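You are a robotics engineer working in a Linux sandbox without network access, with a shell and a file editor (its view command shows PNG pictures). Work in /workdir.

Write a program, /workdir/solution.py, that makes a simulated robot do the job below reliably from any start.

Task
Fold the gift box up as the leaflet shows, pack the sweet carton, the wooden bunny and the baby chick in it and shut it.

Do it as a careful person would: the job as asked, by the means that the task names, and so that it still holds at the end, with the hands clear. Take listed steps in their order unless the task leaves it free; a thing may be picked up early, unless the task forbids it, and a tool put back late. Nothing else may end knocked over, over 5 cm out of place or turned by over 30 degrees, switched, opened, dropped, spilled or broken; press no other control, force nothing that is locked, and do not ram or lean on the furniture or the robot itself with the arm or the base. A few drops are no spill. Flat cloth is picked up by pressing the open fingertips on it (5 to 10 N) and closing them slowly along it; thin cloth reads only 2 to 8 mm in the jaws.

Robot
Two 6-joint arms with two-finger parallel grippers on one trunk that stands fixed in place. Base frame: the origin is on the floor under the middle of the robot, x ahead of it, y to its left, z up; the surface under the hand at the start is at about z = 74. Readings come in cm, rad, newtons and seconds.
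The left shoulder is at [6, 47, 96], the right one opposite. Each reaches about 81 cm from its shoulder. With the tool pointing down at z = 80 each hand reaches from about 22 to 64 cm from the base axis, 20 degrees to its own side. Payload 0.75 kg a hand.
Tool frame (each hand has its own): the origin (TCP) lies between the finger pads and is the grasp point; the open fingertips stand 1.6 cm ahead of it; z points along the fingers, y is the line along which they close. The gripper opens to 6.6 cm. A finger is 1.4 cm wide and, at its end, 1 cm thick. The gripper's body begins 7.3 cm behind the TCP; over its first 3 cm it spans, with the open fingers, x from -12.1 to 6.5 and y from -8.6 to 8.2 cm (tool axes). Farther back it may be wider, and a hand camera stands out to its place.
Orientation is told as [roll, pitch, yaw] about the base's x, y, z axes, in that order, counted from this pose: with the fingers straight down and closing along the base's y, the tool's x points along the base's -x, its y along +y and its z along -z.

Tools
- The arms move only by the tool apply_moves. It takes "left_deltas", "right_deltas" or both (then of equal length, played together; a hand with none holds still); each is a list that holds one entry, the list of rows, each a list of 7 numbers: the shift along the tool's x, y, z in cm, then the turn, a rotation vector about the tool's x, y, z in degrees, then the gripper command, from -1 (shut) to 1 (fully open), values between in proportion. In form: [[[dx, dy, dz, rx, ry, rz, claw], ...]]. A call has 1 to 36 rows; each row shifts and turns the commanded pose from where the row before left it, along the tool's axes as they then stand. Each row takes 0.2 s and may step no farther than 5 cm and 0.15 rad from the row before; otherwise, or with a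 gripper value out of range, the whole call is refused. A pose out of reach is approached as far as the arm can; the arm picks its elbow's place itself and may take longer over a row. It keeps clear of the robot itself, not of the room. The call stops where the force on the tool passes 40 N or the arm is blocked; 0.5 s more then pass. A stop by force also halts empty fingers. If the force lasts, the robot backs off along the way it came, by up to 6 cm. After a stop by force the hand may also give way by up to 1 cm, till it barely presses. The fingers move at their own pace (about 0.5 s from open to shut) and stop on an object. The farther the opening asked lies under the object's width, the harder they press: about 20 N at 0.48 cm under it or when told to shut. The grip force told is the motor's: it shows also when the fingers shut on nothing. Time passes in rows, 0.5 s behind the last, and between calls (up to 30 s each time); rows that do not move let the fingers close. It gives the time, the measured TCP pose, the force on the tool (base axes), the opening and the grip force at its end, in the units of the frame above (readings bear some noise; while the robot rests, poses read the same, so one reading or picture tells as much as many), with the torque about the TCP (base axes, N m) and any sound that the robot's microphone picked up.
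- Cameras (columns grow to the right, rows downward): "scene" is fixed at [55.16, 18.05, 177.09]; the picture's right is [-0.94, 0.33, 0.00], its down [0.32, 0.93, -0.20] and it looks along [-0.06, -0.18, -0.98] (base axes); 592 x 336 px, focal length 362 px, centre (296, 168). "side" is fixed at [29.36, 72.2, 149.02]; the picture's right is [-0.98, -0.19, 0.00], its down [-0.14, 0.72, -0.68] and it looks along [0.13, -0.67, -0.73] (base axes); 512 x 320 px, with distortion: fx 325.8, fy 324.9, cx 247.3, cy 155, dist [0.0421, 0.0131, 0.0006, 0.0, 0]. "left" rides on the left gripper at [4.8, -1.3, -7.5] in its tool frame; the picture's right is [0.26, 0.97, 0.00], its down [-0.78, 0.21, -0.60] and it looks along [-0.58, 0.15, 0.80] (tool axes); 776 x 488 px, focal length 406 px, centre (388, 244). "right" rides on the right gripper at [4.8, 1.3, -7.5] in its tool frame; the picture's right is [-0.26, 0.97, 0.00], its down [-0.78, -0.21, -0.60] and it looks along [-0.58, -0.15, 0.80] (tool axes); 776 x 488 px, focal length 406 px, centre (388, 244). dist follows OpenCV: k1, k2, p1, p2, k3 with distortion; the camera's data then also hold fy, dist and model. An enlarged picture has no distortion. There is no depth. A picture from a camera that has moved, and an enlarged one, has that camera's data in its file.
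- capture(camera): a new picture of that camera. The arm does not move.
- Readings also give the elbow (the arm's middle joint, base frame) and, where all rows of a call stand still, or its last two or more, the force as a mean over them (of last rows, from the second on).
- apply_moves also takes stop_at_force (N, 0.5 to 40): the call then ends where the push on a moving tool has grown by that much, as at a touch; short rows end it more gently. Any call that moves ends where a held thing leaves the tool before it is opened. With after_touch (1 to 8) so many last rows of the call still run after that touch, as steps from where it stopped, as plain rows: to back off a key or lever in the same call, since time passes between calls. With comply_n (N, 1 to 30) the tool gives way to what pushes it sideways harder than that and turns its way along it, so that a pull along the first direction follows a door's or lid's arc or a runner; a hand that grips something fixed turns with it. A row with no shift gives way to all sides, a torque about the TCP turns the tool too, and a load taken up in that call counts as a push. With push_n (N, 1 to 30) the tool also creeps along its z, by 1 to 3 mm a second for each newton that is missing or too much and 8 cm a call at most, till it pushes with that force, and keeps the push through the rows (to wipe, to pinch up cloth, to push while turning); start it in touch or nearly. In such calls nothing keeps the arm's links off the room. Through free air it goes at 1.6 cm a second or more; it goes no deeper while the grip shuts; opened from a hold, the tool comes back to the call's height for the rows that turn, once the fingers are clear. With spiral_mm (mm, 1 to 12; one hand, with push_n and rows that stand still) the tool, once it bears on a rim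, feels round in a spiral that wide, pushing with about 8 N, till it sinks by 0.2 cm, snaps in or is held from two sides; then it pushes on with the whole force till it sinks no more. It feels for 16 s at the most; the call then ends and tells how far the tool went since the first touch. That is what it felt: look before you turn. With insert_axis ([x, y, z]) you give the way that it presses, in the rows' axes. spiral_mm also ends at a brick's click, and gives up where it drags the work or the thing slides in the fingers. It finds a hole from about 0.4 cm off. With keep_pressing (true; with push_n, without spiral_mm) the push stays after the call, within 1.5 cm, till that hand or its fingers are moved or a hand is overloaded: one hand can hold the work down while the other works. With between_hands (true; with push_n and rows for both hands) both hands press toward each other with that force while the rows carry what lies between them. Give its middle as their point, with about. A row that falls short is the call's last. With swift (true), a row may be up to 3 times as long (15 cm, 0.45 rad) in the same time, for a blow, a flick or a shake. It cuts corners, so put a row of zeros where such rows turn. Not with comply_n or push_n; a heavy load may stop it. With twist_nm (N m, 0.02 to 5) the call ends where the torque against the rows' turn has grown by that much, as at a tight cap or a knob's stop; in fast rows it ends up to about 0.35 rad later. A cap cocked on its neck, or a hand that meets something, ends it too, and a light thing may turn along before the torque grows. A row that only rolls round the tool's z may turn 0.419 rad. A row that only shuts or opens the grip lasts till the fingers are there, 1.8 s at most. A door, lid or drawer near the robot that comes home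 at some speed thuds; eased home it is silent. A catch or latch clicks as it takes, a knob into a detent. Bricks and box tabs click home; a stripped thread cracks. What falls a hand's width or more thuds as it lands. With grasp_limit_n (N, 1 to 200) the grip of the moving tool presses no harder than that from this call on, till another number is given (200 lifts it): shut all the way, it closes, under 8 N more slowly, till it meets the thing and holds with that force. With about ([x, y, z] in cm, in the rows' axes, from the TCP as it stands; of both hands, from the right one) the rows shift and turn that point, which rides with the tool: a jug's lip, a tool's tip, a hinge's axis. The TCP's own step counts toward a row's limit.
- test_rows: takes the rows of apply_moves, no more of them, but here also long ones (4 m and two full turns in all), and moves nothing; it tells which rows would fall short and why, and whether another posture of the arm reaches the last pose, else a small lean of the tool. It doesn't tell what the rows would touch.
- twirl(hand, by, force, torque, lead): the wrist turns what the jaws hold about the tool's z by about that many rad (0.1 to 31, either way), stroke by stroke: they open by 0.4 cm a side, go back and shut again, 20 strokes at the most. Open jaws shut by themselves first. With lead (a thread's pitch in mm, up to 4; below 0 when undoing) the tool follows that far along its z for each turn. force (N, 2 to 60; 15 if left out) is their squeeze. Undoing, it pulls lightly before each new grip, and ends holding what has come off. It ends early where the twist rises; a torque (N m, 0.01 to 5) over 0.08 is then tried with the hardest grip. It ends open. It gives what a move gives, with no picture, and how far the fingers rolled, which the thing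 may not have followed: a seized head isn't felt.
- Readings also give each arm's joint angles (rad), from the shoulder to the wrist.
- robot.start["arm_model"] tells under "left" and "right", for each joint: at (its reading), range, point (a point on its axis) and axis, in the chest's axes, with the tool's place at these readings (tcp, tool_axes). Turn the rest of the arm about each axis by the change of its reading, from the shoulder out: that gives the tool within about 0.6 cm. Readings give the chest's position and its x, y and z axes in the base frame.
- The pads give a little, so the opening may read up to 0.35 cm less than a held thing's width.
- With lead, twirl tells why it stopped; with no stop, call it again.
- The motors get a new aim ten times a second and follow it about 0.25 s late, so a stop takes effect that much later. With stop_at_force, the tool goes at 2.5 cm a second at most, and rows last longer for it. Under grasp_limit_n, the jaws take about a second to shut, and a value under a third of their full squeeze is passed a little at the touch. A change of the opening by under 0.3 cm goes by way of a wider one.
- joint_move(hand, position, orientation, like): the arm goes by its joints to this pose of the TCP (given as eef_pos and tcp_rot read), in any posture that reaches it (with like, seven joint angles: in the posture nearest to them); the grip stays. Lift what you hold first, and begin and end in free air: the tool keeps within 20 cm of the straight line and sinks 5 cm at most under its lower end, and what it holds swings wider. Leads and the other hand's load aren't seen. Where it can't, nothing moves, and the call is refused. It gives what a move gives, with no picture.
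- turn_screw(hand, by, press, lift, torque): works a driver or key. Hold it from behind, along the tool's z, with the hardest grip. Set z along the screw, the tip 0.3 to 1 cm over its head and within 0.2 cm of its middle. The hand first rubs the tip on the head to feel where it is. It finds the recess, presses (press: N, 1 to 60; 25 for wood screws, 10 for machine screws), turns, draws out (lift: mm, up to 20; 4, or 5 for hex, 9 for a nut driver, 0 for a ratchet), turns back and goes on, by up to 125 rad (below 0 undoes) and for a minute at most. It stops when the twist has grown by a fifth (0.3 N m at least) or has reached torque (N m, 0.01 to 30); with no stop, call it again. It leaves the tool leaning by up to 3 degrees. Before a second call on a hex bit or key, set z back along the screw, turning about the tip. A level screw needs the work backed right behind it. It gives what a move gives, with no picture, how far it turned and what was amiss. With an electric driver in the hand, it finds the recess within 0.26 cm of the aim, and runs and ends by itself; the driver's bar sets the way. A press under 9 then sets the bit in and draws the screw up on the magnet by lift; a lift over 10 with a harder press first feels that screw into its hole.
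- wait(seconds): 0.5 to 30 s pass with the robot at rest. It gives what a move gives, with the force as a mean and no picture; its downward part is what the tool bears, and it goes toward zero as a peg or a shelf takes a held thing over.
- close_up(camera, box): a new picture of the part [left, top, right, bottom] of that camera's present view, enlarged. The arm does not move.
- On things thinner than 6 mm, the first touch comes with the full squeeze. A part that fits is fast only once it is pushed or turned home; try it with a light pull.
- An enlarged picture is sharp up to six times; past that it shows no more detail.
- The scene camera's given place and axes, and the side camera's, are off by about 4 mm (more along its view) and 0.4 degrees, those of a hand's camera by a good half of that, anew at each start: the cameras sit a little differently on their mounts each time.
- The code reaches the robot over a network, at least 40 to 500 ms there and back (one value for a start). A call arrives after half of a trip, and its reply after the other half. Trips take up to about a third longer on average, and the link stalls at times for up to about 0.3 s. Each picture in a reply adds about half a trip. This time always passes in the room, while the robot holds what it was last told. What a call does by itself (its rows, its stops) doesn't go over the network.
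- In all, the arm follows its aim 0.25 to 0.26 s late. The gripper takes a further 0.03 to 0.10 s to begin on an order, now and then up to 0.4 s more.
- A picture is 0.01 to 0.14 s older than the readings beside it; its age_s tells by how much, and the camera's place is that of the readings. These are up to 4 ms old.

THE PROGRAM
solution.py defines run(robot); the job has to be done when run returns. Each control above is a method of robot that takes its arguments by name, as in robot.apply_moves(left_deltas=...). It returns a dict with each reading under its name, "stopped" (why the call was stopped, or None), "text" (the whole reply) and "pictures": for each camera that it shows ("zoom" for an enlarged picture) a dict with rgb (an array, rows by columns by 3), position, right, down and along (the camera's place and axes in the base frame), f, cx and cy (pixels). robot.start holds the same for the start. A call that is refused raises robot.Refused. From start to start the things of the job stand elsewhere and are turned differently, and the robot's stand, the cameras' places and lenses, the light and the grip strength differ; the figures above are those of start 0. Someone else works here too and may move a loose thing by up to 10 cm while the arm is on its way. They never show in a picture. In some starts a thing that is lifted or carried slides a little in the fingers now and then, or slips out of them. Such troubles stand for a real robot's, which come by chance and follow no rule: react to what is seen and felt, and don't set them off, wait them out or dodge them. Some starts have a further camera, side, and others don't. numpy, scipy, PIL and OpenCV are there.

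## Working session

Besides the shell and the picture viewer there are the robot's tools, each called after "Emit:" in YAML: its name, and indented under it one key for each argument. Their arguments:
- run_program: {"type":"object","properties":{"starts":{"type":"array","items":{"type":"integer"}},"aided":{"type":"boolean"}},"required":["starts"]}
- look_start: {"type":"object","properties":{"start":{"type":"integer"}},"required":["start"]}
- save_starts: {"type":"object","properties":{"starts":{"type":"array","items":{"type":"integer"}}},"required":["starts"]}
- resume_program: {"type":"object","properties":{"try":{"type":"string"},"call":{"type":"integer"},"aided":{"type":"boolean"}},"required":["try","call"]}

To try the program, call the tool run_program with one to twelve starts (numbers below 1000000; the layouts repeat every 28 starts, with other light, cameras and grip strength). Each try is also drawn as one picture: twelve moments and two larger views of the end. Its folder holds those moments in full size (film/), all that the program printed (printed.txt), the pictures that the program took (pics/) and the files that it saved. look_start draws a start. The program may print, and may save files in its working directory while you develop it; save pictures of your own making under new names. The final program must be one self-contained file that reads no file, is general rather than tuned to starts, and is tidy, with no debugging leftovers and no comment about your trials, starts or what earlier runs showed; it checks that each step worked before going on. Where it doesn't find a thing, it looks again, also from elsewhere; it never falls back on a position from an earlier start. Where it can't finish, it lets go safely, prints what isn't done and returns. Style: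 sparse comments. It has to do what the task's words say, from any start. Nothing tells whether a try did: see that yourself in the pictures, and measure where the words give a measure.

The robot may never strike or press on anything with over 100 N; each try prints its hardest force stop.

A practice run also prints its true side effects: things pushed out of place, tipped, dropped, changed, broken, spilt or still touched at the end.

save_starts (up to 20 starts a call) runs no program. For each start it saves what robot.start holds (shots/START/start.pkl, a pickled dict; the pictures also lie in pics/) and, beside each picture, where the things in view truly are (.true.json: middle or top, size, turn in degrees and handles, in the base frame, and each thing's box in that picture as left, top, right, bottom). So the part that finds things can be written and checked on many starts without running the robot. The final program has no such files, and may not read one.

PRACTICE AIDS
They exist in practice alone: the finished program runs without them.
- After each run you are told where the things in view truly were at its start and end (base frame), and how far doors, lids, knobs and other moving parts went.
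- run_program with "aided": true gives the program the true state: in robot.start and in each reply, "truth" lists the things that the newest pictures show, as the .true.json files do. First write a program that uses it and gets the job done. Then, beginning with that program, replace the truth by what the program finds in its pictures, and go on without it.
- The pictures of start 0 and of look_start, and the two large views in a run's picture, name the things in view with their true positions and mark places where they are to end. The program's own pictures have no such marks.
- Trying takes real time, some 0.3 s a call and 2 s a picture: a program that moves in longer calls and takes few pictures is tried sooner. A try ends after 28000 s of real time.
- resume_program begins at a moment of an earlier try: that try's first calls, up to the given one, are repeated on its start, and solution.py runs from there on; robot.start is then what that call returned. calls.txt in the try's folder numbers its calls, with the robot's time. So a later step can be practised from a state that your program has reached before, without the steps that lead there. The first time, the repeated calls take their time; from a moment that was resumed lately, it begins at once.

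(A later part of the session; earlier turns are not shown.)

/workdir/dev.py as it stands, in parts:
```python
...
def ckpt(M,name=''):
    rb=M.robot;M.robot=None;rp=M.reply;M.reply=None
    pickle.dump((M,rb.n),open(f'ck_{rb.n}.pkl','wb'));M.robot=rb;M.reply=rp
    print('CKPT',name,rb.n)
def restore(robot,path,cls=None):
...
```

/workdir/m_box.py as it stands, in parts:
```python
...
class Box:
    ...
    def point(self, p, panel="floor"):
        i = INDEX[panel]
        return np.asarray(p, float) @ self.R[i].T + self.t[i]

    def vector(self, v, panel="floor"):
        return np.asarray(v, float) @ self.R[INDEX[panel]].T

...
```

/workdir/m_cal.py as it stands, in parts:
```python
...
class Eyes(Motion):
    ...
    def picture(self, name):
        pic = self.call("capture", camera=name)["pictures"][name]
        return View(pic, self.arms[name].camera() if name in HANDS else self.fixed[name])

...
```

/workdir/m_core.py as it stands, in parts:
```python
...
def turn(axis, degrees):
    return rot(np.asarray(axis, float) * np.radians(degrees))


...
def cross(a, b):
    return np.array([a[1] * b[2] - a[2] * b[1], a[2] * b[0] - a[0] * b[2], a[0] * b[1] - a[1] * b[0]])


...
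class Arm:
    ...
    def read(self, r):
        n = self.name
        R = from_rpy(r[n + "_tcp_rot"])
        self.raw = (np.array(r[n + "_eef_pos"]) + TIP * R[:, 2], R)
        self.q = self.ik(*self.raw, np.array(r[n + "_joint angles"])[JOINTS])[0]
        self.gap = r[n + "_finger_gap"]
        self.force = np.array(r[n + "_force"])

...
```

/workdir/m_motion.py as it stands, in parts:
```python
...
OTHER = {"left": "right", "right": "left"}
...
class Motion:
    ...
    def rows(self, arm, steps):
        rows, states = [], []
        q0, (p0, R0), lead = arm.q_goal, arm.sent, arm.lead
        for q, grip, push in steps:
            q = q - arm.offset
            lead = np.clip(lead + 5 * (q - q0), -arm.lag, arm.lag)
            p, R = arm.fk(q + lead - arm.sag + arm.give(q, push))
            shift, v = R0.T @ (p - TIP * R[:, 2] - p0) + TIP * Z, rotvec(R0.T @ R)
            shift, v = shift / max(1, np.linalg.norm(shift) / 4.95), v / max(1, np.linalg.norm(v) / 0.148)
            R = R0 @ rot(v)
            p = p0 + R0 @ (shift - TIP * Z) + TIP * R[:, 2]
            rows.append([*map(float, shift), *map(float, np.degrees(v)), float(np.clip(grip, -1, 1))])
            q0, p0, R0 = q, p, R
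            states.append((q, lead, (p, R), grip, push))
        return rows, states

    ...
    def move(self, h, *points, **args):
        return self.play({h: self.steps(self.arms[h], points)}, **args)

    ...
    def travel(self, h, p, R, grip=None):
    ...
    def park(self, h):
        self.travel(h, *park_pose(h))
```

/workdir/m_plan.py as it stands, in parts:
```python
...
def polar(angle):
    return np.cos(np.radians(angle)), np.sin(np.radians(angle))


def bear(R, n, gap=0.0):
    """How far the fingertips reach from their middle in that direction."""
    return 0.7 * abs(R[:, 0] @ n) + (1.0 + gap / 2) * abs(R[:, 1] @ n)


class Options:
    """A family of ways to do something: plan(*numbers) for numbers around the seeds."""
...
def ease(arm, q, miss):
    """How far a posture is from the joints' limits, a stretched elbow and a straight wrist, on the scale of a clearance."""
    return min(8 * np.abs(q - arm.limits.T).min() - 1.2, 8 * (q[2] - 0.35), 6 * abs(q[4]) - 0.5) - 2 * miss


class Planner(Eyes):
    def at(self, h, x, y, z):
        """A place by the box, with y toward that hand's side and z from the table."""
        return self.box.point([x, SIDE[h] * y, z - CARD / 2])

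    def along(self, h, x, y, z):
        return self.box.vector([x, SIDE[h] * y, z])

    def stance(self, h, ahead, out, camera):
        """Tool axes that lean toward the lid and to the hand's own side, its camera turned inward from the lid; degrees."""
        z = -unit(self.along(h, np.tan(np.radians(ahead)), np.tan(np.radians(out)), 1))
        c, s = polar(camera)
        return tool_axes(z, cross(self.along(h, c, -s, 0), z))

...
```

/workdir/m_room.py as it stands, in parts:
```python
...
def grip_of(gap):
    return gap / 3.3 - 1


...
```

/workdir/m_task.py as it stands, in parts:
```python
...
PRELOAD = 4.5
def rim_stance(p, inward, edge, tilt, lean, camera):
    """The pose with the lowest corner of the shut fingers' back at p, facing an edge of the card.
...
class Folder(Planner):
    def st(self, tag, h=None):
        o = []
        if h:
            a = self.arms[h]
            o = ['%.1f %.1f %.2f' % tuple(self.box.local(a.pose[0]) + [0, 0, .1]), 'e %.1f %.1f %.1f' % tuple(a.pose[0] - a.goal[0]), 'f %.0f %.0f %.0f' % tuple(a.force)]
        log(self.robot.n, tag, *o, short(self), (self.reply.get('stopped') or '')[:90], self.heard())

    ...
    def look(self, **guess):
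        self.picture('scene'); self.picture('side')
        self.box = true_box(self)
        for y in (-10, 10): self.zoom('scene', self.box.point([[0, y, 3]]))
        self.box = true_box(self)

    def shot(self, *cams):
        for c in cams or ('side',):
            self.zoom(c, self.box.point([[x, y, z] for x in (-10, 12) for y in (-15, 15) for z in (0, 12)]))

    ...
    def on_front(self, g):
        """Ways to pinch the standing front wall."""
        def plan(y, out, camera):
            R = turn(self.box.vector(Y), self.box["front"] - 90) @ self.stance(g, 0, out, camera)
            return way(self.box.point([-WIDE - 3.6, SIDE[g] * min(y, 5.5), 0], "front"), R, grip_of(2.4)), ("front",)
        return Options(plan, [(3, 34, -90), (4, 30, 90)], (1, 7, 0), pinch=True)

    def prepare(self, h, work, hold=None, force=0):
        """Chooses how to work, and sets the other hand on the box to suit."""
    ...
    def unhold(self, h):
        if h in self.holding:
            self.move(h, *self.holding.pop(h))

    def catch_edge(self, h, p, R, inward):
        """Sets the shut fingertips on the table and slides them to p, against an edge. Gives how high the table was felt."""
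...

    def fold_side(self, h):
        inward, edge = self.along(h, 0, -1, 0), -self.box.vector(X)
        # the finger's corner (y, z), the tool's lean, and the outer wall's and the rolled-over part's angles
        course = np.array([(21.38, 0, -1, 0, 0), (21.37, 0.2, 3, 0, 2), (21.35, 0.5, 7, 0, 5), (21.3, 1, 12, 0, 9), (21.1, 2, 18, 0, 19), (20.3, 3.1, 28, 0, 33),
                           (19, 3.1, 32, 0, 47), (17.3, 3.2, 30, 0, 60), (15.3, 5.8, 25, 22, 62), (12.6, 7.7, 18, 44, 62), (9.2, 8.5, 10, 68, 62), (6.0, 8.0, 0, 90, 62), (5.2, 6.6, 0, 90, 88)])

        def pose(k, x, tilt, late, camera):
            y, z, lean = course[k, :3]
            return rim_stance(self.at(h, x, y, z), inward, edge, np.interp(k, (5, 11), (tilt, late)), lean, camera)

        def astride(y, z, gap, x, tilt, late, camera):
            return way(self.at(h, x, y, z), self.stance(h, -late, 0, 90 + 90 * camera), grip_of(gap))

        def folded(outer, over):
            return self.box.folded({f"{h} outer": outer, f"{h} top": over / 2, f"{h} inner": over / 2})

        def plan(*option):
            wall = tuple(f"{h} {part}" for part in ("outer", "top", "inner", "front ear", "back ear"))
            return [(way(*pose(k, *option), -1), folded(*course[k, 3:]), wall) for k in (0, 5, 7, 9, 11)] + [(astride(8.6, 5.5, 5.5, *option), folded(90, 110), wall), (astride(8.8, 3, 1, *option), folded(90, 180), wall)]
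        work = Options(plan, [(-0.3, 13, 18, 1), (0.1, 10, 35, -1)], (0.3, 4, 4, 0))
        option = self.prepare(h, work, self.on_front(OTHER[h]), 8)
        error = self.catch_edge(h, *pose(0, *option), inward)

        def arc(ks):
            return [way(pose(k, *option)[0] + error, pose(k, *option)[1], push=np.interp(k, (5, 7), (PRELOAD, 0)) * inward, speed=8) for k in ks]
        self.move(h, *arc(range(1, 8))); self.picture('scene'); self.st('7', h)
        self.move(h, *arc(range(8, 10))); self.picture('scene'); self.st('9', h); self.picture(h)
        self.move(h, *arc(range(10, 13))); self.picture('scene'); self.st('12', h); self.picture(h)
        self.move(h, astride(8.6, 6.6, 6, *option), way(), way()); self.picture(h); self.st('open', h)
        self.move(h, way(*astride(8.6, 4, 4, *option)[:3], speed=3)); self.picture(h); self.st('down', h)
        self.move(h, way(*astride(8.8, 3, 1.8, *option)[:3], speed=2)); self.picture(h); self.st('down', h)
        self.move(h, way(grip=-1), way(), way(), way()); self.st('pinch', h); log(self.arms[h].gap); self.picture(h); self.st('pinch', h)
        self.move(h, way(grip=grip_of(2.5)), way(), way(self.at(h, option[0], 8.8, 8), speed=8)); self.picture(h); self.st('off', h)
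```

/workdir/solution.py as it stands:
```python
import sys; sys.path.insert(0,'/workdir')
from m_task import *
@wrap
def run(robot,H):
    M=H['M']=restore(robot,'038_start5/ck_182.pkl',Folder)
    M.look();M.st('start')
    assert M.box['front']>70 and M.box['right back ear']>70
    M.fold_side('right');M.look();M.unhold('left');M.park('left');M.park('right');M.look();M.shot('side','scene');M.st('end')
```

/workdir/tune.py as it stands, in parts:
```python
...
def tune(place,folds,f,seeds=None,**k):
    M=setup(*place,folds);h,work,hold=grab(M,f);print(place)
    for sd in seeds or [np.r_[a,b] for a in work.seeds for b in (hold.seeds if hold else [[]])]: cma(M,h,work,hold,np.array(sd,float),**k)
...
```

Emit:
resume_program:
  try: "038_start5"
  call: 182
  aided: true

```text
start 5: the program ran to its end; ended at 455 s after 11 calls; force stops 0; side effects: gift box front is still touched; gift box right inner is still touched; picture: runs/040_start5/film.png
truly, at the start (base frame, cm): gift box middle [34.9, 8.1, 74.1], turned -87.0 degrees; sweet carton middle [54.2, -16.2, 75.5], turned -12.0 degrees; gift box inside top [35.3, 8.1, 74.2], turned -87.0 degrees; wooden bunny middle [52.9, -24.3, 75.3], turned -102.0 degrees; baby chick middle [50.8, -32.0, 76.1], turned -12.0 degrees; gift box right inner wall middle [35.8, -10.4, 74.1], turned to 0.0 degrees (shut 90.0, open 0.0); gift box right wall top middle [35.6, -7.2, 74.1], turned to 0.0 degrees (shut 90.0, open 0.0); gift box right outer wall middle [35.5, -4.0, 74.1], turned to -0.0 degrees (shut 90.0, open 0.0); gift tray middle [52.5, -24.0, 74.5], turned -12.0 degrees; gift box right back ear middle [43.6, -2.7, 74.1], turned to 0.0 degrees (shut 90.0, open 0.0); gift box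 right front ear middle [27.2, -3.5, 74.1], turned to -0.0 degrees (shut 90.0, open 0.0); gift box front wall middle [26.6, 7.7, 74.1], turned to 0.0 degrees (shut 90.0, open 0.0); gift box right lid wing middle [52.1, -1.6, 74.1], turned to 0.0 degrees (shut 90.0, open 0.0); gift box left front ear middle [26.2, 18.9, 74.1], turned to -0.0 degrees (shut 90.0, open 0.0); gift box left outer wall middle [34.3, 20.2, 74.1], turned to -0.0 degrees (shut 90.0, open 0.0); gift box back wall middle [43.2, 8.5, 74.1], turned to -0.0 degrees (shut 90.0, open 0.0)
truly, at the end (base frame, cm): gift box middle [41.3, 8.7, 74.1], turned -97.0 degrees; sweet carton middle [54.2, -16.2, 75.5], turned -12.0 degrees; gift box inside top [41.7, 8.6, 74.2], turned -97.0 degrees; wooden bunny middle [52.9, -24.3, 75.3], turned -102.0 degrees; baby chick middle [50.8, -32.0, 76.1], turned -12.0 degrees; gift box right inner wall middle [39.1, -9.7, 74.1], turned to 0.6 degrees (shut 90.0, open 0.0); gift box front wall middle [35.6, 9.4, 77.0], turned to 82.0 degrees (shut 90.0, open 0.0); gift box left front ear middle [39.0, 18.0, 77.2], turned to 85.8 degrees (shut 90.0, open 0.0); gift box right wall top middle [39.5, -6.5, 74.1], turned to -0.7 degrees (shut 90.0, open 0.0); gift box right outer wall middle [39.8, -3.3, 74.1], turned to 0.1 degrees (shut 90.0, open 0.0); gift box left outer wall middle [42.8, 20.7, 74.1], turned to 0.2 degrees (shut 90.0, open 0.0); gift box left back ear middle [46.3, 17.3, 77.5], turned to 81.7 degrees (shut 90.0, open 0.0); gift box back wall middle [47.5, 7.9, 77.0], turned to 73.7 degrees (shut 90.0, open 0.0); gift box right front ear middle [36.9, 0.4, 77.2], turned to 92.7 degrees (shut 90.0, open 0.0); gift box left wall top middle [43.2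, 23.9, 74.1], turned to 0.0 degrees (shut 90.0, open 0.0); gift box right back ear middle [44.1, -0.4, 77.5], turned to 93.5 degrees (shut 90.0, open 0.0)
truly, parts that move: gift box right inner wall turns from 90 (shut) to 0 (open) degrees: 0 at the start, 0 to 0.7 on the way, 0.6 at the end; gift box right wall top turns from 90 (shut) to 0 (open) degrees: 0 at the start, -0.8 to 0 on the way, -0.7 at the end; gift box right outer wall turns from 90 (shut) to 0 (open) degrees: -0 at the start, -0 to 0.1 on the way, 0.1 at the end; gift box right back ear turns from 90 (shut) to 0 (open) degrees: 0 at the start, 0 to 93.7 on the way, 93.5 at the end; gift box right front ear turns from 90 (shut) to 0 (open) degrees: -0 at the start, -0 to 92.8 on the way, 92.7 at the end; gift box front wall turns from 90 (shut) to 0 (open) degrees: 0 at the start, 0 to 82.1 on the way, 82 at the end; gift box right lid wing turns from 90 (shut) to 0 (open) degrees: 0 at the start, 0 to 0 on the way, 0 at the end; gift box left front ear turns from 90 (shut) to 0 (open) degrees: -0 at the start, -0 to 85.9 on the way, 85.8 at the end
Traceback (most recent call last):
  File "/workdir/dev.py", line 44, in run
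    try: f(robot,H)
         ~^^^^^^^^^
  File "solution.py", line 8, in run
    M.fold_side('right');M.look();M.unhold('left');M.park('left');M.park('right');M.look();M.shot('side','scene');M.st('end')
    ~~~~~~~~~~~^^^^^^^^^
  File "/workdir/m_task.py", line 241, in fold_side
    self.move(h, *arc(range(1, 8))); self.picture('scene'); self.st('7', h)
    ~~~~~~~~~^^^^^^^^^^^^^^^^^^^^^^
  File "/workdir/m_motion.py", line 86, in move
    return self.play({h: self.steps(self.arms[h], points)}, **args)
                         ~~~~~~~~~~^^^^^^^^^^^^^^^^^^^^^^
  File "/workdir/m_motion.py", line 45, in steps
    raise Failed(f"the {arm.name} hand can't reach {np.round(b[0], 1)}")
m_core.Failed: the right hand can't reach [ 40.  -11.   76.7]

CKPT end 193
```

```bash
cd /workdir && ./lg 175
```

```text
/workdir/runs/040_start5
186 start LFE86 LBE82 box(41.7 8.9 74.1 -6 t0)  
   chose right [ -0.1   8.1  18.1   1.    2.9  33.3 -90. ] room 0.5 score -0.7
188 hold -5.9 2.8 3.59 e -0.1 -0.1 -0.1 f -1 0 9 Fr82 Ba74 Li5 RFE93 RBE94 box(41.3 8.7 74.1 -7 t0)  
191 down 0.3 -23.1 0.21 e -0.1 0.0 0.1 f -2 -2 10   
192 met 0.3 -22.9 0.19 e -0.1 -0.4 -0.0 f -3 -11 7   
193 caught 0.3 -22.9 0.19 e -0.1 -0.4 -0.0 f -3 -10 6   
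12:33:16
```

```bash
cd /workdir && cat tune.py s1.py why.py | head -120; cat fake.py | head -60
```

```text
"""offline: capture the Options of an op at given box places and optimise over several seeds"""
import sys,os;sys.path.insert(0,'/workdir');os.chdir('/tmp/fk')
from m_task import *
import why,m_plan
m_plan.log=print
class R0: start={};Refused=Exception
class Got(Exception): pass
def setup(x,y,yaw,folds):
    M=restore(R0(),'007_start5/ck_28.pkl',Folder);M.box=flat_box(x,y,yaw).folded(folds)
    for a in M.arms.values(): a.offset*=0
    return M
def grab(M,f):
    def prep(h,work,hold=None,force=0): raise Got(h,work,hold)
    M.prepare=prep
    try: f(M)
    except Got as e: return e.args
def cma(M,h,work,hold,seed,gens=16,pop=32,pen=.02,rs=0,k=1):
    n=len(work.spread);spread=np.r_[work.spread,hold.spread if hold else []]*k;cl={}
    R=lambda o:np.array(list(M.rooms(h,work.plan(*o[:n]),hold and hold.plan(*o[n:]),cl)))
    rng=np.random.default_rng(rs);m=np.zeros(len(seed));s=np.ones(len(seed));best=(-1e9,)
    for g in range(gens):
        T=m+s*rng.normal(size=(pop,len(seed)))*(spread>0)
        v=np.array([-(np.maximum(1.3-R(seed+t*spread),0)**2).sum()-pen*t@t for t in T])
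        j=np.argsort(-v)[:7]
        if v[j[0]]>best[0]: best=(v[j[0]],seed+T[j[0]]*spread)
        s=.7*s+.3*np.sqrt(((T[j]-m)**2).mean(0));m=T[j].mean(0)
    o=best[1];print('%.1f room %.1f'%(best[0],R(o).min()),o.round(1).tolist(),end='');why.explain(M,h,work.plan(*o[:n]),hold and hold.plan(*o[n:]))
def tune(place,folds,f,seeds=None,**k):
    M=setup(*place,folds);h,work,hold=grab(M,f);print(place)
    for sd in seeds or [np.r_[a,b] for a in work.seeds for b in (hold.seeds if hold else [[]])]: cma(M,h,work,hold,np.array(sd,float),**k)
UP={'back':88,'lid':5};UP2={**UP,'front':88};EARS={**UP2,**{f'{h} {w} ear':88 for h in HANDS for w in('front','back')}}
from tune import *
if sys.argv[1]=='f':
    tune((40,10,0),UP,lambda M:M.lift_front('left'));tune((40,10,0),{**UP,'front':50},lambda M:M.bend_front('left',147))
    tune((40,10,0),UP2,lambda M:M.fold_ear('left','front',147))
else: tune((40,10,0),EARS,lambda M:M.fold_side('left'));tune((40,10,0),EARS,lambda M:M.fold_side('right'))
"""patch Planner.choose so that it prints what limits the room"""
import m_task,os
from m_task import *
oc=Planner.choose
def who(self,arm,p,R,grip,box,touched):
    e=arm.posture(p,R)[2];c=box_cloud(box,touched)
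    cs={n:clearance(arm,p,R,grip,c[SPOT_PANEL==i],e) for i,n in enumerate(NAMES)}
    cs['env']=clearance(arm,p,R,grip,self.things,e)-.001
    w=min(cs,key=cs.get);return '%.1f%s'%(cs[w],w.replace('left ','l').replace('right ','r').replace(' ','')) if cs[w]<1.1 else ''
def es(arm,q,miss,*_):
    if miss>.02: return ' X%.1f'%miss
    lim=np.minimum(q-arm.limits[:,0],arm.limits[:,1]-q)
    return (' L%d'%lim.argmin() if lim.min()<.27 else '')+(' q2=%.2f'%q[2] if q[2]<.5 else '')+(' S%.2f'%q[4] if abs(q[4])<.27 else '')
def explain(self,h,stages,held):
    arm=self.arms[h];other=self.arms[OTHER[h]];o=[];rest=(*other.goal,other.grip);head=''
    if held:
        rest,borne=held[0][:3],held[1];head='H'+es(other,*other.posture(*rest[:2]))
    for pt,box,touched in stages:
        if not pt: o.append('h:'+(who(self,other,*rest,box,borne) if held else ''));continue
        p,R,grip=pt[:3]
        q,miss,e=arm.posture(p,R)
        c=clearance(arm,p,R,grip,arm_cloud(other,*rest),e);w=who(self,arm,p,R,grip,box,touched)
        hw=who(self,other,*rest,box,borne) if held else ''
        o.append(w+es(arm,q,miss)+(' %.1farm'%c if c<1.1 and c<clearance(arm,p,R,grip,self.things,e) else '')+(' H:'+hw if hw else ''))
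    print('      ',head,'|'.join(o))
def choose(self,h,work,hold=None,**k):
    a,b,r=oc(self,h,work,hold,tries=int(os.environ.get('TRIES',250)))
    if r<1: explain(self,h,work.plan(*a),hold and hold.plan(*b))
    return a,b,r
Planner.choose=choose
"""offline dry run of solution.py: ideal robot, checks reach / row limits"""
import sys,pickle,os,importlib.util,numpy as np
sys.path.insert(0,'/workdir');os.makedirs('/tmp/fk',exist_ok=True);os.chdir('/tmp/fk');open('log.txt','w')
import m_task,dev,m_motion,m_plan
from m_task import *
def call(self,name,**a):
    self.robot.n+=1;self.reply={'stopped':None,'text':''}
    for k,v in a.items():
        if k.endswith('_deltas'):
            r=np.array(v[0]);assert np.linalg.norm(r[:,:3],axis=1).max()<5 and np.radians(np.linalg.norm(r[:,3:6],axis=1).max())<.15,r
    T[0]+=a.get('seconds',.7)+.2*max([len(v[0]) for k,v in a.items() if k.endswith('_deltas')]+[0])
    return self.reply
import why
T=[0];op=Motion.play
def play(self,plans,**a):
    op(self,plans,**a)
    for h,s in plans.items():
        arm=self.arms[h];arm.q=arm.q_goal.copy();o=self.arms[OTHER[h]]
        oc=arm_cloud(o,*o.goal,o.grip)
        c=min(clearance(arm,*arm.fk(q),round(g,1),oc,arm.chain(q)[2][2]) for q,g,_ in s);Q=np.array([q for q,_,_ in s])
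        print(self.robot.n,h[0],len(s),'clr %.1f'%c,'q4 %.2f..%.2f'%(Q[:,4].min(),Q[:,4].max()),'dq %.2f'%np.abs(np.diff(Q,axis=0)).max(initial=0),arm.q.round(1),self.box.local(arm.goal[0]).round(1))
Motion.call=call;Motion.play=play
def look(self,**g): self.box=self.box.folded({k.replace('_',' '):v for k,v in g.items()})
m_task.true_box=lambda M:M.box
Folder.look=look;m_task.log=m_plan.log=print
for n in('shot','picture','st'): setattr(Folder,n,lambda *a,**k:None)
class R: start={};Refused=Exception
spec=importlib.util.spec_from_file_location('s','/workdir/solution.py');m=importlib.util.module_from_spec(spec);spec.loader.exec_module(m);m.run(R());print('time',T)
```

```bash
cd /workdir && sed -i 's/6 \* abs(q\[4\]) - 0.5)/10 * abs(q[4]) - 2)/' m_plan.py && sed -i 's/for k in (0, 5, 7, 9, 11)\]/for k in (0, 4, 5, 7, 9, 11)]/' m_task.py && cat > s1.py <<'E'
from tune import *
E2={**EARS,'back':76,'front':83}
for pl in ((41.5,9,-6),(38,8,0),(38,4,0)):
  for h in HANDS[::-1]: tune(pl,E2,lambda M:M.fold_side(h),gens=10,k=1.5)
E
time python s1.py
```

```text
(41.5, 9, -6)
-0.9 room 0.6 [0.5, 2.5, 22.6, 1.0, 2.8, 35.0, -90.0]       H || L5| L5||||
-1.3 room 0.6 [0.6, 2.2, 17.4, 1.0, 2.0, 41.3, 90.0]       H || L5| L5|| L1 1.1arm|| L1
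-0.2 room 1.2 [-0.1, -2.7, 26.6, -1.0, 2.6, 35.0, -90.0]       H |||||||
-1.6 room 0.2 [1.1, -4.9, 31.6, -1.0, 1.5, 42.2, 90.0]       H ||||| 0.2arm||
(41.5, 9, -6)
-21.8 room -2.0 [-0.4, 9.8, 16.6, 1.0, 2.9, 34.9, -90.0]       H | L5||| L5|||
-21.9 room -2.0 [-0.5, 14.0, 5.5, 1.0, 2.8, 37.3, 90.0]       H | L5||| L5|||
-0.1 room 1.3 [-0.1, 3.1, 27.9, -1.0, 3.0, 35.0, -90.0]       H |||||||
-1.3 room 0.4 [1.8, -0.8, 28.5, -1.0, 2.1, 37.2, 90.0]       H ||||| 0.4arm||
(38, 8, 0)
-4.0 room 0.1 [0.8, -25.8, 10.1, 1.0, 3.7, 26.2, -90.0]       H 1.0rwing L1|| L5| L5||||
-3.9 room 0.1 [0.3, -25.9, 5.5, 1.0, 2.5, 38.7, 90.0]       H 1.0rwing|| L5| L5||||
-0.1 room 1.1 [0.3, 0.1, 26.1, -1.0, 2.7, 35.0, -90.0]       H ||||| 1.1arm||
-1.5 room 0.4 [1.5, -7.8, 29.0, -1.0, 2.6, 38.7, 90.0]       H 0.9rwing||||| 0.4arm||
(38, 8, 0)
-21.8 room -2.0 [-0.4, 9.8, 16.6, 1.0, 2.9, 34.9, -90.0]       H | L5||||||
-21.9 room -2.0 [-0.1, 11.6, 7.5, 1.0, 2.8, 36.7, 90.0]       H | L5||||||
-0.2 room 1.1 [-0.3, -1.8, 25.3, -1.0, 2.8, 36.5, -90.0]       H |||||||
-1.7 room 0.4 [1.6, -3.5, 30.1, -1.0, 2.9, 37.2, 90.0]       H 1.1lwing||||| 0.4arm||
(38, 4, 0)
-22.8 room -2.0 [-0.7, 7.4, 21.0, 1.0, 2.3, 36.6, -90.0]       H || L5| L5 S0.26||||
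-8.1 room -0.7 [-0.3, -0.4, 8.9, 1.0, 3.6, 30.6, 90.0]       H || L5| L5|| 0.8arm||
-0.1 room 1.3 [0.3, -2.4, 28.4, -1.0, 2.7, 37.9, -90.0]       H |||||||
-1.4 room 0.5 [1.8, -5.6, 27.6, -1.0, 2.4, 40.0, 90.0]       H 1.0rwing||||| 0.5arm||0.9tuck
(38, 4, 0)
-21.8 room -2.0 [-0.2, 13.3, 14.1, 1.0, 3.0, 34.3, -90.0]       H | L5 S0.22||||||
-22.0 room -2.0 [-0.5, 13.9, 8.4, 1.0, 3.1, 33.7, 90.0]       H | L5 S0.20|||| 1.0arm||
-0.2 room 1.1 [0.5, 0.6, 24.2, -1.0, 1.1, 42.1, -90.0]       H |||||||
-1.5 room 0.4 [1.5, 0.6, 26.4, -1.0, 2.3, 39.8, 90.0]       H ||||| 0.4arm||0.9tuck
real	0m59.973s
user	0m59.618s
sys	0m0.328s
```

```bash
cd /workdir && python - <<'E'
s=open('m_task.py').read()
s=s.replace("np.interp(k, (5, 11), (tilt, late)), lean, camera)","np.interp(k, (1, 4, 6, 11), (7, tilt, tilt, late)), lean, camera)")
s=s.replace("Options(plan, [(-0.3, 13, 18, 1), (0.1, 10, 35, -1)], (0.3, 4, 4, 0))","Options(plan, [(0, 0, 27, -1)], (0.4, 5, 4, 0))")
s=s.replace("[(3, 34, -90), (4, 30, 90)], (1, 7, 0)","[(2.8, 35, -90), (4, 30, 90)], (1, 7, 0)")
open('m_task.py','w').write(s)
E
python fake.py | tail -22 | cut -c1-150
```

```text
   chose right [  0.    0.   27.   -1.    2.8  35.  -90. ] room 1.1 score -0.0
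183 l 22 clr 5.0 q4 0.53..1.62 dq 0.15 [0.6 0.4 2.1 1.  0.5 1.1] [-6.3  5.1  6.8]
184 l 10 clr 4.5 q4 0.48..0.52 dq 0.03 [0.7 0.5 2.  1.2 0.5 1. ] [-5.8  2.8  3.6]
185 r 14 clr 3.4 q4 0.81..1.36 dq 0.16 [ 0.8  0.7  1.6 -0.1  0.8  1.3] [  0.5 -23.1   1. ]
186 r 3 clr 2.4 q4 0.79..0.80 dq 0.01 [ 0.8  0.7  1.6 -0.1  0.8  1.3] [  0.5 -23.1  -0. ]
187 r 5 clr 2.4 q4 0.80..0.81 dq 0.01 [ 0.8  0.7  1.6 -0.1  0.8  1.3] [  0.5 -22.5  -0. ]
188 r 1 clr 2.4 q4 0.81..0.81 dq 0.00 [ 0.8  0.7  1.6 -0.1  0.8  1.3] [  0.5 -22.5  -0. ]
189 r 10 clr 2.4 q4 0.38..0.72 dq 0.20 [0.7 0.6 1.8 0.9 0.4 0.4] [  0.5 -18.3   2.6]
190 r 6 clr 5.0 q4 0.37..0.58 dq 0.20 [ 0.9  0.6  1.6 -0.1  0.6  1.4] [  0.5 -13.7   7.4]
191 r 8 clr -0.2 q4 0.66..1.17 dq 0.15 [ 1.1  1.   0.8 -0.4  1.2  1.6] [ 0.4 -6.3  6.7]
192 r 5 clr 0.5 q4 1.08..1.14 dq 0.07 [ 1.1  0.9  1.  -0.5  1.1  1.4] [-0.  -8.6  6.5]
193 r 5 clr 2.4 q4 1.03..1.07 dq 0.01 [ 1.1  0.9  1.1 -0.5  1.   1.5] [-0.  -8.6  3.9]
194 r 3 clr 2.4 q4 1.01..1.02 dq 0.01 [ 1.1  0.9  1.1 -0.5  1.   1.5] [-0.  -8.8  2.9]
195 r 4 clr 2.6 q4 1.01..1.01 dq 0.00 [ 1.1  0.9  1.1 -0.5  1.   1.5] [-0.  -8.8  2.9]
0.02
196 r 6 clr 2.6 q4 1.01..1.10 dq 0.02 [ 1.1  0.9  1.1 -0.5  1.1  1.4] [-0.  -8.8  7.9]
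197 l 8 clr 2.6 q4 0.48..0.53 dq 0.03 [0.6 0.4 2.1 1.  0.5 1.1] [-6.3  5.1  6.8]
198 l 19 clr 5.0 q4 0.57..1.42 dq 0.10 [-0.  -0.4  2.1 -0.1  1.4 -0.3] [-15.8  37.3  25.9]
199 r 18 clr 5.0 q4 1.11..1.42 dq 0.14 [-0.1 -0.4  2.1  0.   1.4 -0.4] [ -5.7 -58.2  25.9]
CKPT end 199
time [41.3]
```

Emit:
resume_program:
  try: "038_start5"
  call: 182
  aided: true

```text
start 5: the program ran to its end; ended at 491 s after 44 calls; force stops 0; side effects: none; picture: runs/041_start5/film.png
truly, at the start (base frame, cm): gift box middle [34.9, 8.1, 74.1], turned -87.0 degrees; sweet carton middle [54.2, -16.2, 75.5], turned -12.0 degrees; gift box inside top [35.3, 8.1, 74.2], turned -87.0 degrees; wooden bunny middle [52.9, -24.3, 75.3], turned -102.0 degrees; baby chick middle [50.8, -32.0, 76.1], turned -12.0 degrees; gift box right inner wall middle [35.8, -10.4, 74.1], turned to 0.0 degrees (shut 90.0, open 0.0); gift box right wall top middle [35.6, -7.2, 74.1], turned to 0.0 degrees (shut 90.0, open 0.0); gift box right outer wall middle [35.5, -4.0, 74.1], turned to -0.0 degrees (shut 90.0, open 0.0); gift tray middle [52.5, -24.0, 74.5], turned -12.0 degrees; gift box right back ear middle [43.6, -2.7, 74.1], turned to 0.0 degrees (shut 90.0, open 0.0); gift box right front ear middle [27.2, -3.5, 74.1], turned to -0.0 degrees (shut 90.0, open 0.0); gift box front wall middle [26.6, 7.7, 74.1], turned to 0.0 degrees (shut 90.0, open 0.0); gift box right lid wing middle [52.1, -1.6, 74.1], turned to 0.0 degrees (shut 90.0, open 0.0); gift box left front ear middle [26.2, 18.9, 74.1], turned to -0.0 degrees (shut 90.0, open 0.0); gift box left outer wall middle [34.3, 20.2, 74.1], turned to -0.0 degrees (shut 90.0, open 0.0); gift box back wall middle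 [43.2, 8.5, 74.1], turned to -0.0 degrees (shut 90.0, open 0.0)
truly, at the end (base frame, cm): gift box middle [42.1, 8.5, 74.1], turned -93.0 degrees; sweet carton middle [54.2, -16.2, 75.5], turned -12.0 degrees; gift box inside top [42.5, 8.5, 74.2], turned -93.0 degrees; wooden bunny middle [52.9, -24.3, 75.3], turned -102.0 degrees; baby chick middle [50.8, -32.0, 76.1], turned -12.0 degrees; blue t-shirt middle [36.0, -68.8, 76.3]; gift box left inner wall middle [43.1, 27.0, 74.1], turned to -0.1 degrees (shut 90.0, open 0.0); gift box left wall top middle [42.9, 23.9, 74.1], turned to 0.0 degrees (shut 90.0, open 0.0); gift box left lid wing middle [50.4, 18.6, 85.2], turned to 0.1 degrees (shut 90.0, open 0.0); gift box left front ear middle [39.2, 17.7, 77.2], turned to 85.8 degrees (shut 90.0, open 0.0); gift box left outer wall middle [42.8, 20.6, 74.1], turned to 0.1 degrees (shut 90.0, open 0.0); checked napkin middle [56.5, -65.1, 75.5]; gift box left back ear middle [46.4, 17.5, 77.4], turned to 81.6 degrees (shut 90.0, open 0.0); gift tray middle [52.5, -24.0, 74.5], turned -12.0 degrees
truly, parts that move: gift box right inner wall turns from 90 (shut) to 0 (open) degrees: 0 at the start, -27.8 to 28.1 on the way, -2.3 at the end; gift box right wall top turns from 90 (shut) to 0 (open) degrees: 0 at the start, -0.7 to 130.8 on the way, 98.3 at the end; gift box right outer wall turns from 90 (shut) to 0 (open) degrees: -0 at the start, -0 to 93.7 on the way, 45.9 at the end; gift box right back ear turns from 90 (shut) to 0 (open) degrees: 0 at the start, 0 to 109.3 on the way, 93.7 at the end; gift box right front ear turns from 90 (shut) to 0 (open) degrees: -0 at the start, -0 to 115.4 on the way, 79.5 at the end; gift box front wall turns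 from 90 (shut) to 0 (open) degrees: 0 at the start, 0 to 83.2 on the way, 82.2 at the end; gift box right lid wing turns from 90 (shut) to 0 (open) degrees: 0 at the start, 0 to 0.1 on the way, 0.1 at the end; gift box left front ear turns from 90 (shut) to 0 (open) degrees: -0 at the start, -0 to 85.9 on the way, 85.8 at the end
CKPT end 226
```

```bash
cd /workdir && ./lg 175
```

```text
/workdir/runs/041_start5
186 start LFE86 LBE82 box(41.7 8.9 74.1 -6 t0)  
   chose right [  0.    0.   27.   -1.    2.8  35.  -90. ] room 1.1 score -0.0
188 hold -5.8 2.6 3.68 e -0.0 -0.2 0.0 f 0 0 9 Fr82 Ba74 Li5 RFE93 RBE94 box(41.4 8.7 74.1 -7 t0)  
193 down 0.5 -23.1 0.18 e 0.0 -0.0 0.1 f -0 1 7   
194 met 0.4 -22.9 0.18 e -0.1 -0.4 0.0 f -2 -8 6   
195 caught 0.4 -22.9 0.18 e -0.1 -0.4 0.0 f -3 -8 4   
197 7 1.0 -18.8 3.07 e 0.5 -0.6 0.3 f -3 -2 0 RO11 RT20 RI21  
199 9 1.0 -14.3 7.62 e 0.5 -0.7 0.0 f -2 -4 1 RO45 RT36  
202 12 1.1 -6.8 7.06 e 0.7 -0.5 0.1 f -3 -6 2 RFE115 RBE107 RO94  
205 open 0.7 -9.1 6.16 e 0.6 -0.5 -0.4 f 4 5 -1 RFE93 RO48 RT76 RI28  
207 down 0.7 -8.4 6.29 e 0.7 0.2 2.3 f -6 -6 20 Ba75 RFE98 RBE109 RO61 RT118 RI-14  
209 down 0.7 -8.3 6.42 e 0.8 0.5 3.4 f -7 -8 28 RBE102 RO58 RT129 RI-26  
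210 pinch 0.8 -8.2 6.41 e 0.9 0.5 3.4 f -7 -9 28 RT131 RI-28  
3.28
211 pinch 0.8 -8.2 6.41 e 0.9 0.5 3.4 f -7 -9 28   
213 off 0.5 -9.5 7.01 e 0.4 -0.8 -1.0 f 1 1 -3 RFE79 RBE94 RO45 RT101 RI-2  
226 end RT98 box(42.1 8.5 74.1 -3 t0)  
12:38:22
```

```bash
cd /workdir && cat > sheet.py <<'E'
import glob,cv2,numpy as np,sys
# sheet.py run pattern first [n] [cols] [w]
d=glob.glob(f'/workdir/runs/{sys.argv[1]}*')[0];pats=sys.argv[2].split(',');first=int(sys.argv[3])
n=int(sys.argv[4]) if len(sys.argv)>4 else 6;c=int(sys.argv[5]) if len(sys.argv)>5 else 3;w=int(sys.argv[6]) if len(sys.argv)>6 else 500
f=sorted(glob.glob(d+'/pics/*.png'),key=lambda x:int(x.split('/')[-1].split('_')[0]))
f=[x for x in f if any(p in x.split('/')[-1] for p in pats)]
sel=f[first:][:n];print([x.split('/')[-1][:-4] for x in sel],len(f))
im=[cv2.resize(cv2.imread(x),(w,w*5//8),interpolation=cv2.INTER_AREA) for x in sel]
while len(im)%c: im.append(im[-1]*0)
cv2.imwrite('/workdir/v/a.png',np.vstack([np.hstack(im[i:i+c]) for i in range(0,len(im),c)]))
E
python sheet.py 041 right -7 8 4 440
```

```text
['239_right', '242_right', '244_right', '246_right', '248_right', '250_right', '252_right'] 7
```

View /workdir/v/a.png

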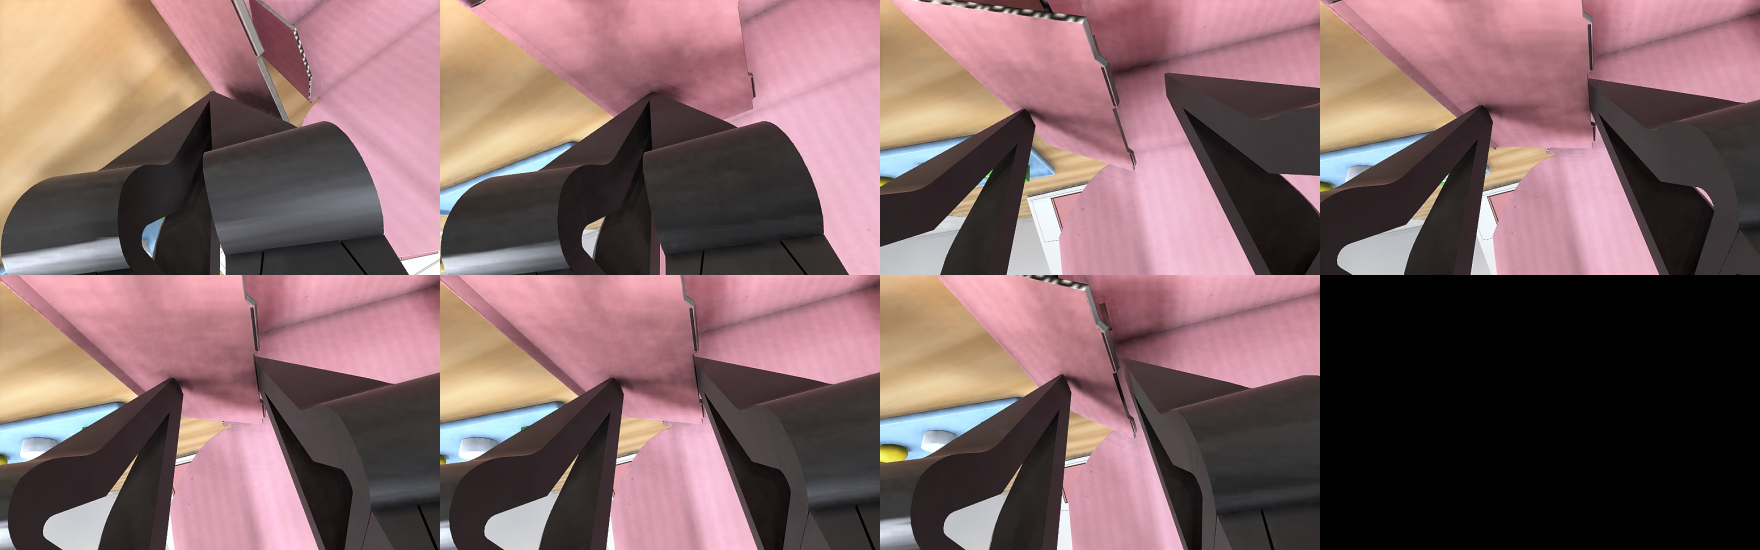

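```bash
cd /workdir && python - <<'E'
s=open('m_task.py').read()
i=s.index("    def fold_side(self, h):")
s=s[:i]+'''    def fold_side(self, h):
        """Raises a side wall by its free edge, then rolls it over the ears and pinches it home between the fingers."""
        inward, edge = self.along(h, 0, -1, 0), -self.box.vector(X)
        outer, over = self.box[f"{h} outer"], self.box[f"{h} top"] + self.box[f"{h} inner"]
        wall = tuple(f"{h} {part}" for part in ("outer", "top", "inner", "front ear", "back ear"))
        # the outer wall's and the rolled-over part's angles, the tool's lean and its opening
        course = [(0, 60, 30, 0), (22, 62, 25, 0), (44, 62, 22, 1.4), (68, 62, 20, 3.4), (90, 62, 20, 5), (90, 90, 20, 5), (90, 120, 8, 4.1), (90, 150, 3, 2.7), (90, 172, 0, 1.4)]
        if outer > 25:
            course = [(outer, over - 25, 38, 5.4), (outer, over + 8, 38, 4.8), (90, over + 8, 16, 4.8)] + [c for c in course[5:] if c[1] > over + 15]

        def folded(outer, over):
            return self.box.folded({f"{h} outer": outer, f"{h} top": min(0.7 * over, 90), f"{h} inner": over - min(0.7 * over, 90)})

        def rim(a, x, tilt, late):
            c, s = polar(a)
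            r = np.interp(a, (20, 33), (6.0, 5.7))
            return rim_stance(self.at(h, x, 15.38 + r * c, r * s), inward, edge, np.interp(a, (2, 20), (7, tilt)), np.interp(a, (0, 9, 33), (-1, 12, 28)), -1)

        def roll(outer, over, lean, gap, x, tilt, late):
            box = folded(outer, over)
            R = turn(cross(inward, Z), lean) @ self.stance(h, -np.interp(outer, (0, 90), (tilt, late)), 0, 0)
            n, out = -box.vector(Z, f"{h} inner"), -R[:, 1] * np.sign(R[:, 1] @ inward)
            p = box.point([x, SIDE[h] * (INNER_AT + 3.3), 0], f"{h} inner") + n * (0.1 + bear(R, n, -1))
            return p + (0.5 + gap / 2) * out, R, grip_of(gap)

        def plan(*option):
            return [(way(*rim(a, *option), -1), folded(0, a), wall) for a in (0, 20, 33) if outer <= 25] + [(way(*roll(*c, *option)), folded(*c[:2]), wall) for c in course]
        option = self.prepare(h, Options(plan, [(0, 0, 27)], (0.4, 5, 4)), self.on_front(OTHER[h]), 8)
        if outer > 25:
            self.travel(h, *roll(*course[0], *option))
        else:
            error = self.catch_edge(h, *rim(0, *option), inward)
            self.move(h, *[way(rim(a, *option)[0] + error, rim(a, *option)[1], push=PRELOAD * inward, speed=8) for a in (2, 5, 9, 19, 33)]); self.picture('scene'); self.st('33', h)
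        for c in course:
            self.move(h, way(*roll(*c, *option), speed=5)); self.picture(h); self.st(str(c), h)
        self.move(h, way(grip=-1), way(), way(), way()); self.st('pinch', h); log(self.arms[h].gap); self.picture(h); self.st('pinch', h)
        self.move(h, way(grip=grip_of(2.5)), way(), way(self.at(h, option[0], 8.8, 8), speed=8)); self.picture(h); self.st('off', h)
'''
open('m_task.py','w').write(s)
E
python fake.py | tail -22 | cut -c1-150
```

```text
185 r 14 clr 3.4 q4 0.81..1.36 dq 0.16 [ 0.8  0.7  1.6 -0.1  0.8  1.3] [  0.5 -23.1   1. ]
186 r 3 clr 2.4 q4 0.79..0.80 dq 0.01 [ 0.8  0.7  1.6 -0.1  0.8  1.3] [  0.5 -23.1  -0. ]
187 r 5 clr 2.4 q4 0.80..0.81 dq 0.01 [ 0.8  0.7  1.6 -0.1  0.8  1.3] [  0.5 -22.5  -0. ]
188 r 1 clr 2.4 q4 0.81..0.81 dq 0.00 [ 0.8  0.7  1.6 -0.1  0.8  1.3] [  0.5 -22.5  -0. ]
189 r 8 clr 2.4 q4 0.51..0.74 dq 0.19 [0.6 0.6 1.8 0.8 0.5 0.4] [  0.5 -21.2   2.5]
190 r 4 clr 4.0 q4 0.51..0.51 dq 0.05 [0.7 0.6 1.8 0.8 0.5 0.2] [ -0.  -18.    2.6]
191 r 4 clr 4.9 q4 0.48..0.49 dq 0.13 [0.8 0.6 1.7 0.4 0.5 0.7] [ -0.  -16.2   5.7]
192 r 3 clr 5.0 q4 0.49..0.51 dq 0.13 [0.9 0.5 1.6 0.1 0.5 1.1] [ -0.  -14.2   7.6]
193 r 3 clr 5.0 q4 0.51..0.55 dq 0.12 [ 1.   0.6  1.5 -0.3  0.6  1.4] [ -0.  -11.5   8.2]
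194 r 3 clr 5.0 q4 0.55..0.57 dq 0.10 [ 1.   0.7  1.5 -0.5  0.6  1.7] [-0.  -8.9  7.3]
195 r 2 clr 4.8 q4 0.56..0.56 dq 0.02 [ 1.   0.7  1.4 -0.5  0.6  1.7] [-0.  -8.1  5.8]
196 r 3 clr 2.9 q4 0.65..0.85 dq 0.10 [ 1.1  0.8  1.2 -0.5  0.9  1.6] [-0.  -7.9  4.6]
197 r 2 clr 2.5 q4 0.90..0.96 dq 0.05 [ 1.1  0.9  1.1 -0.5  1.   1.5] [-0.  -8.2  3.4]
198 r 1 clr 2.5 q4 1.01..1.01 dq 0.00 [ 1.1  0.9  1.1 -0.5  1.   1.5] [-0.  -8.7  2.8]
199 r 4 clr 2.5 q4 1.01..1.01 dq 0.00 [ 1.1  0.9  1.1 -0.5  1.   1.5] [-0.  -8.7  2.8]
0.02
200 r 6 clr 2.5 q4 1.01..1.10 dq 0.02 [ 1.1  0.9  1.1 -0.5  1.1  1.4] [-0.  -8.8  7.9]
201 l 8 clr 2.6 q4 0.48..0.53 dq 0.03 [0.6 0.4 2.1 1.  0.5 1.1] [-6.3  5.1  6.8]
202 l 19 clr 5.0 q4 0.57..1.42 dq 0.10 [-0.  -0.4  2.1 -0.1  1.4 -0.3] [-15.8  37.3  25.9]
203 r 18 clr 5.0 q4 1.11..1.42 dq 0.14 [-0.1 -0.4  2.1  0.   1.4 -0.4] [ -5.7 -58.2  25.9]
CKPT end 203
time [43.3]
```

```bash
cd /workdir && python - <<'E'
s=open('m_motion.py').read()
s=s.replace("""        q0, (p0, R0), lead = arm.q_goal, arm.sent, arm.lead
""","""        q0, (p0, R0), lead, jaws = arm.q_goal, arm.sent, arm.lead, arm.grip
""")
s=s.replace("""            rows.append([*map(float, shift), *map(float, np.degrees(v)), float(np.clip(grip, -1, 1))])
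            q0, p0, R0 = q, p, R
            states.append((q, lead, (p, R), grip, push))""","""            if abs(grip - jaws) > 0.1 or abs(grip) > 0.999:
                jaws = float(np.clip(grip, -1, 1))
            rows.append([*map(float, shift), *map(float, np.degrees(v)), jaws])
            q0, p0, R0 = q, p, R
            states.append((q, lead, (p, R), jaws, push))""")
open('m_motion.py','w').write(s)
E
cat > solution.py <<'E'
import sys; sys.path.insert(0,'/workdir')
from m_task import *
@wrap
def run(robot,H):
    M=H['M']=restore(robot,'038_start5/ck_182.pkl',Folder)
    M.look();M.st('start')
    for h in HANDS[::-1]:
        for i in range(2):
            M.fold_side(h);M.look();M.st('look')
            if M.box[h+' outer']>80: break
        M.unhold(OTHER[h]);M.park('left');M.park('right');M.look();M.shot('side','scene');M.st('end');ckpt(M)
        if M.box[h+' outer']<80: break
E
```

```text
(no output)
```

Emit:
resume_program:
  try: "038_start5"
  call: 182
  aided: true

```text
start 5: the program ran to its end; ended at 570 s after 127 calls; force stops 0; side effects: none; picture: runs/042_start5/film.png
truly, at the start (base frame, cm): gift box middle [34.9, 8.1, 74.1], turned -87.0 degrees; sweet carton middle [54.2, -16.2, 75.5], turned -12.0 degrees; gift box inside top [35.3, 8.1, 74.2], turned -87.0 degrees; wooden bunny middle [52.9, -24.3, 75.3], turned -102.0 degrees; baby chick middle [50.8, -32.0, 76.1], turned -12.0 degrees; gift box right inner wall middle [35.8, -10.4, 74.1], turned to 0.0 degrees (shut 90.0, open 0.0); gift box right wall top middle [35.6, -7.2, 74.1], turned to 0.0 degrees (shut 90.0, open 0.0); gift box right outer wall middle [35.5, -4.0, 74.1], turned to -0.0 degrees (shut 90.0, open 0.0); gift tray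 middle [52.5, -24.0, 74.5], turned -12.0 degrees; gift box right back ear middle [43.6, -2.7, 74.1], turned to 0.0 degrees (shut 90.0, open 0.0); gift box right front ear middle [27.2, -3.5, 74.1], turned to -0.0 degrees (shut 90.0, open 0.0); gift box front wall middle [26.6, 7.7, 74.1], turned to 0.0 degrees (shut 90.0, open 0.0); gift box right lid wing middle [52.1, -1.6, 74.1], turned to 0.0 degrees (shut 90.0, open 0.0); gift box left front ear middle [26.2, 18.9, 74.1], turned to -0.0 degrees (shut 90.0, open 0.0); gift box left outer wall middle [34.3, 20.2, 74.1], turned to -0.0 degrees (shut 90.0, open 0.0); gift box back wall middle [43.2, 8.5, 74.1], turned to -0.0 degrees (shut 90.0, open 0.0)
truly, at the end (base frame, cm): gift box middle [39.9, 5.8, 74.1], turned -85.0 degrees; sweet carton middle [54.2, -16.2, 75.5], turned -12.0 degrees; gift box inside top [40.3, 5.9, 74.2], turned -85.0 degrees; wooden bunny middle [52.9, -24.3, 75.3], turned -102.0 degrees; baby chick middle [50.8, -32.0, 76.1], turned -12.0 degrees; blue t-shirt middle [36.0, -68.8, 76.3]; gift box left wall top middle [38.7, 18.7, 79.0], turned to 27.5 degrees (shut 90.0, open 0.0); gift box left lid wing middle [46.4, 17.0, 85.2], turned to 0.0 degrees (shut 90.0, open 0.0); gift box left inner wall middle [38.9, 16.3, 80.9], turned to 66.7 degrees (shut 90.0, open 0.0); checked napkin middle [56.5, -65.1, 75.5]; gift box left outer wall middle [38.9, 16.8, 76.5], turned to 51.2 degrees (shut 90.0, open 0.0); gift box left front ear middle [34.8, 14.4, 77.6], turned to 85.8 degrees (shut 90.0, open 0.0); gift tray middle [52.5, -24.0, 74.5], turned -12.0 degrees; gift box left back ear middle [42.8, 15.3, 77.4], turned to 81.7 degrees (shut 90.0, open 0.0)
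truly, parts that move: gift box right inner wall turns from 90 (shut) to 0 (open) degrees: 0 at the start, 0 to 111.1 on the way, 59.6 at the end; gift box right wall top turns from 90 (shut) to 0 (open) degrees: 0 at the start, -9.8 to 45.7 on the way, 6.6 at the end; gift box right outer wall turns from 90 (shut) to 0 (open) degrees: -0 at the start, -0.1 to 104.1 on the way, 79 at the end; gift box right back ear turns from 90 (shut) to 0 (open) degrees: 0 at the start, 0 to 131.3 on the way, 93.3 at the end; gift box right front ear turns from 90 (shut) to 0 (open) degrees: -0 at the start, -0 to 148.3 on the way, 86.5 at the end; gift box front wall turns from 90 (shut) to 0 (open) degrees: 0 at the start, 0 to 83.7 on the way, 66.5 at the end; gift box right lid wing turns from 90 (shut) to 0 (open) degrees: 0 at the start, -1.4 to 0.1 on the way, -1.3 at the end; gift box left front ear turns from 90 (shut) to 0 (open) degrees: -0 at the start, -0 to 114.1 on the way, 85.8 at the end
CKPT  229
CKPT  309
CKPT end 309
```

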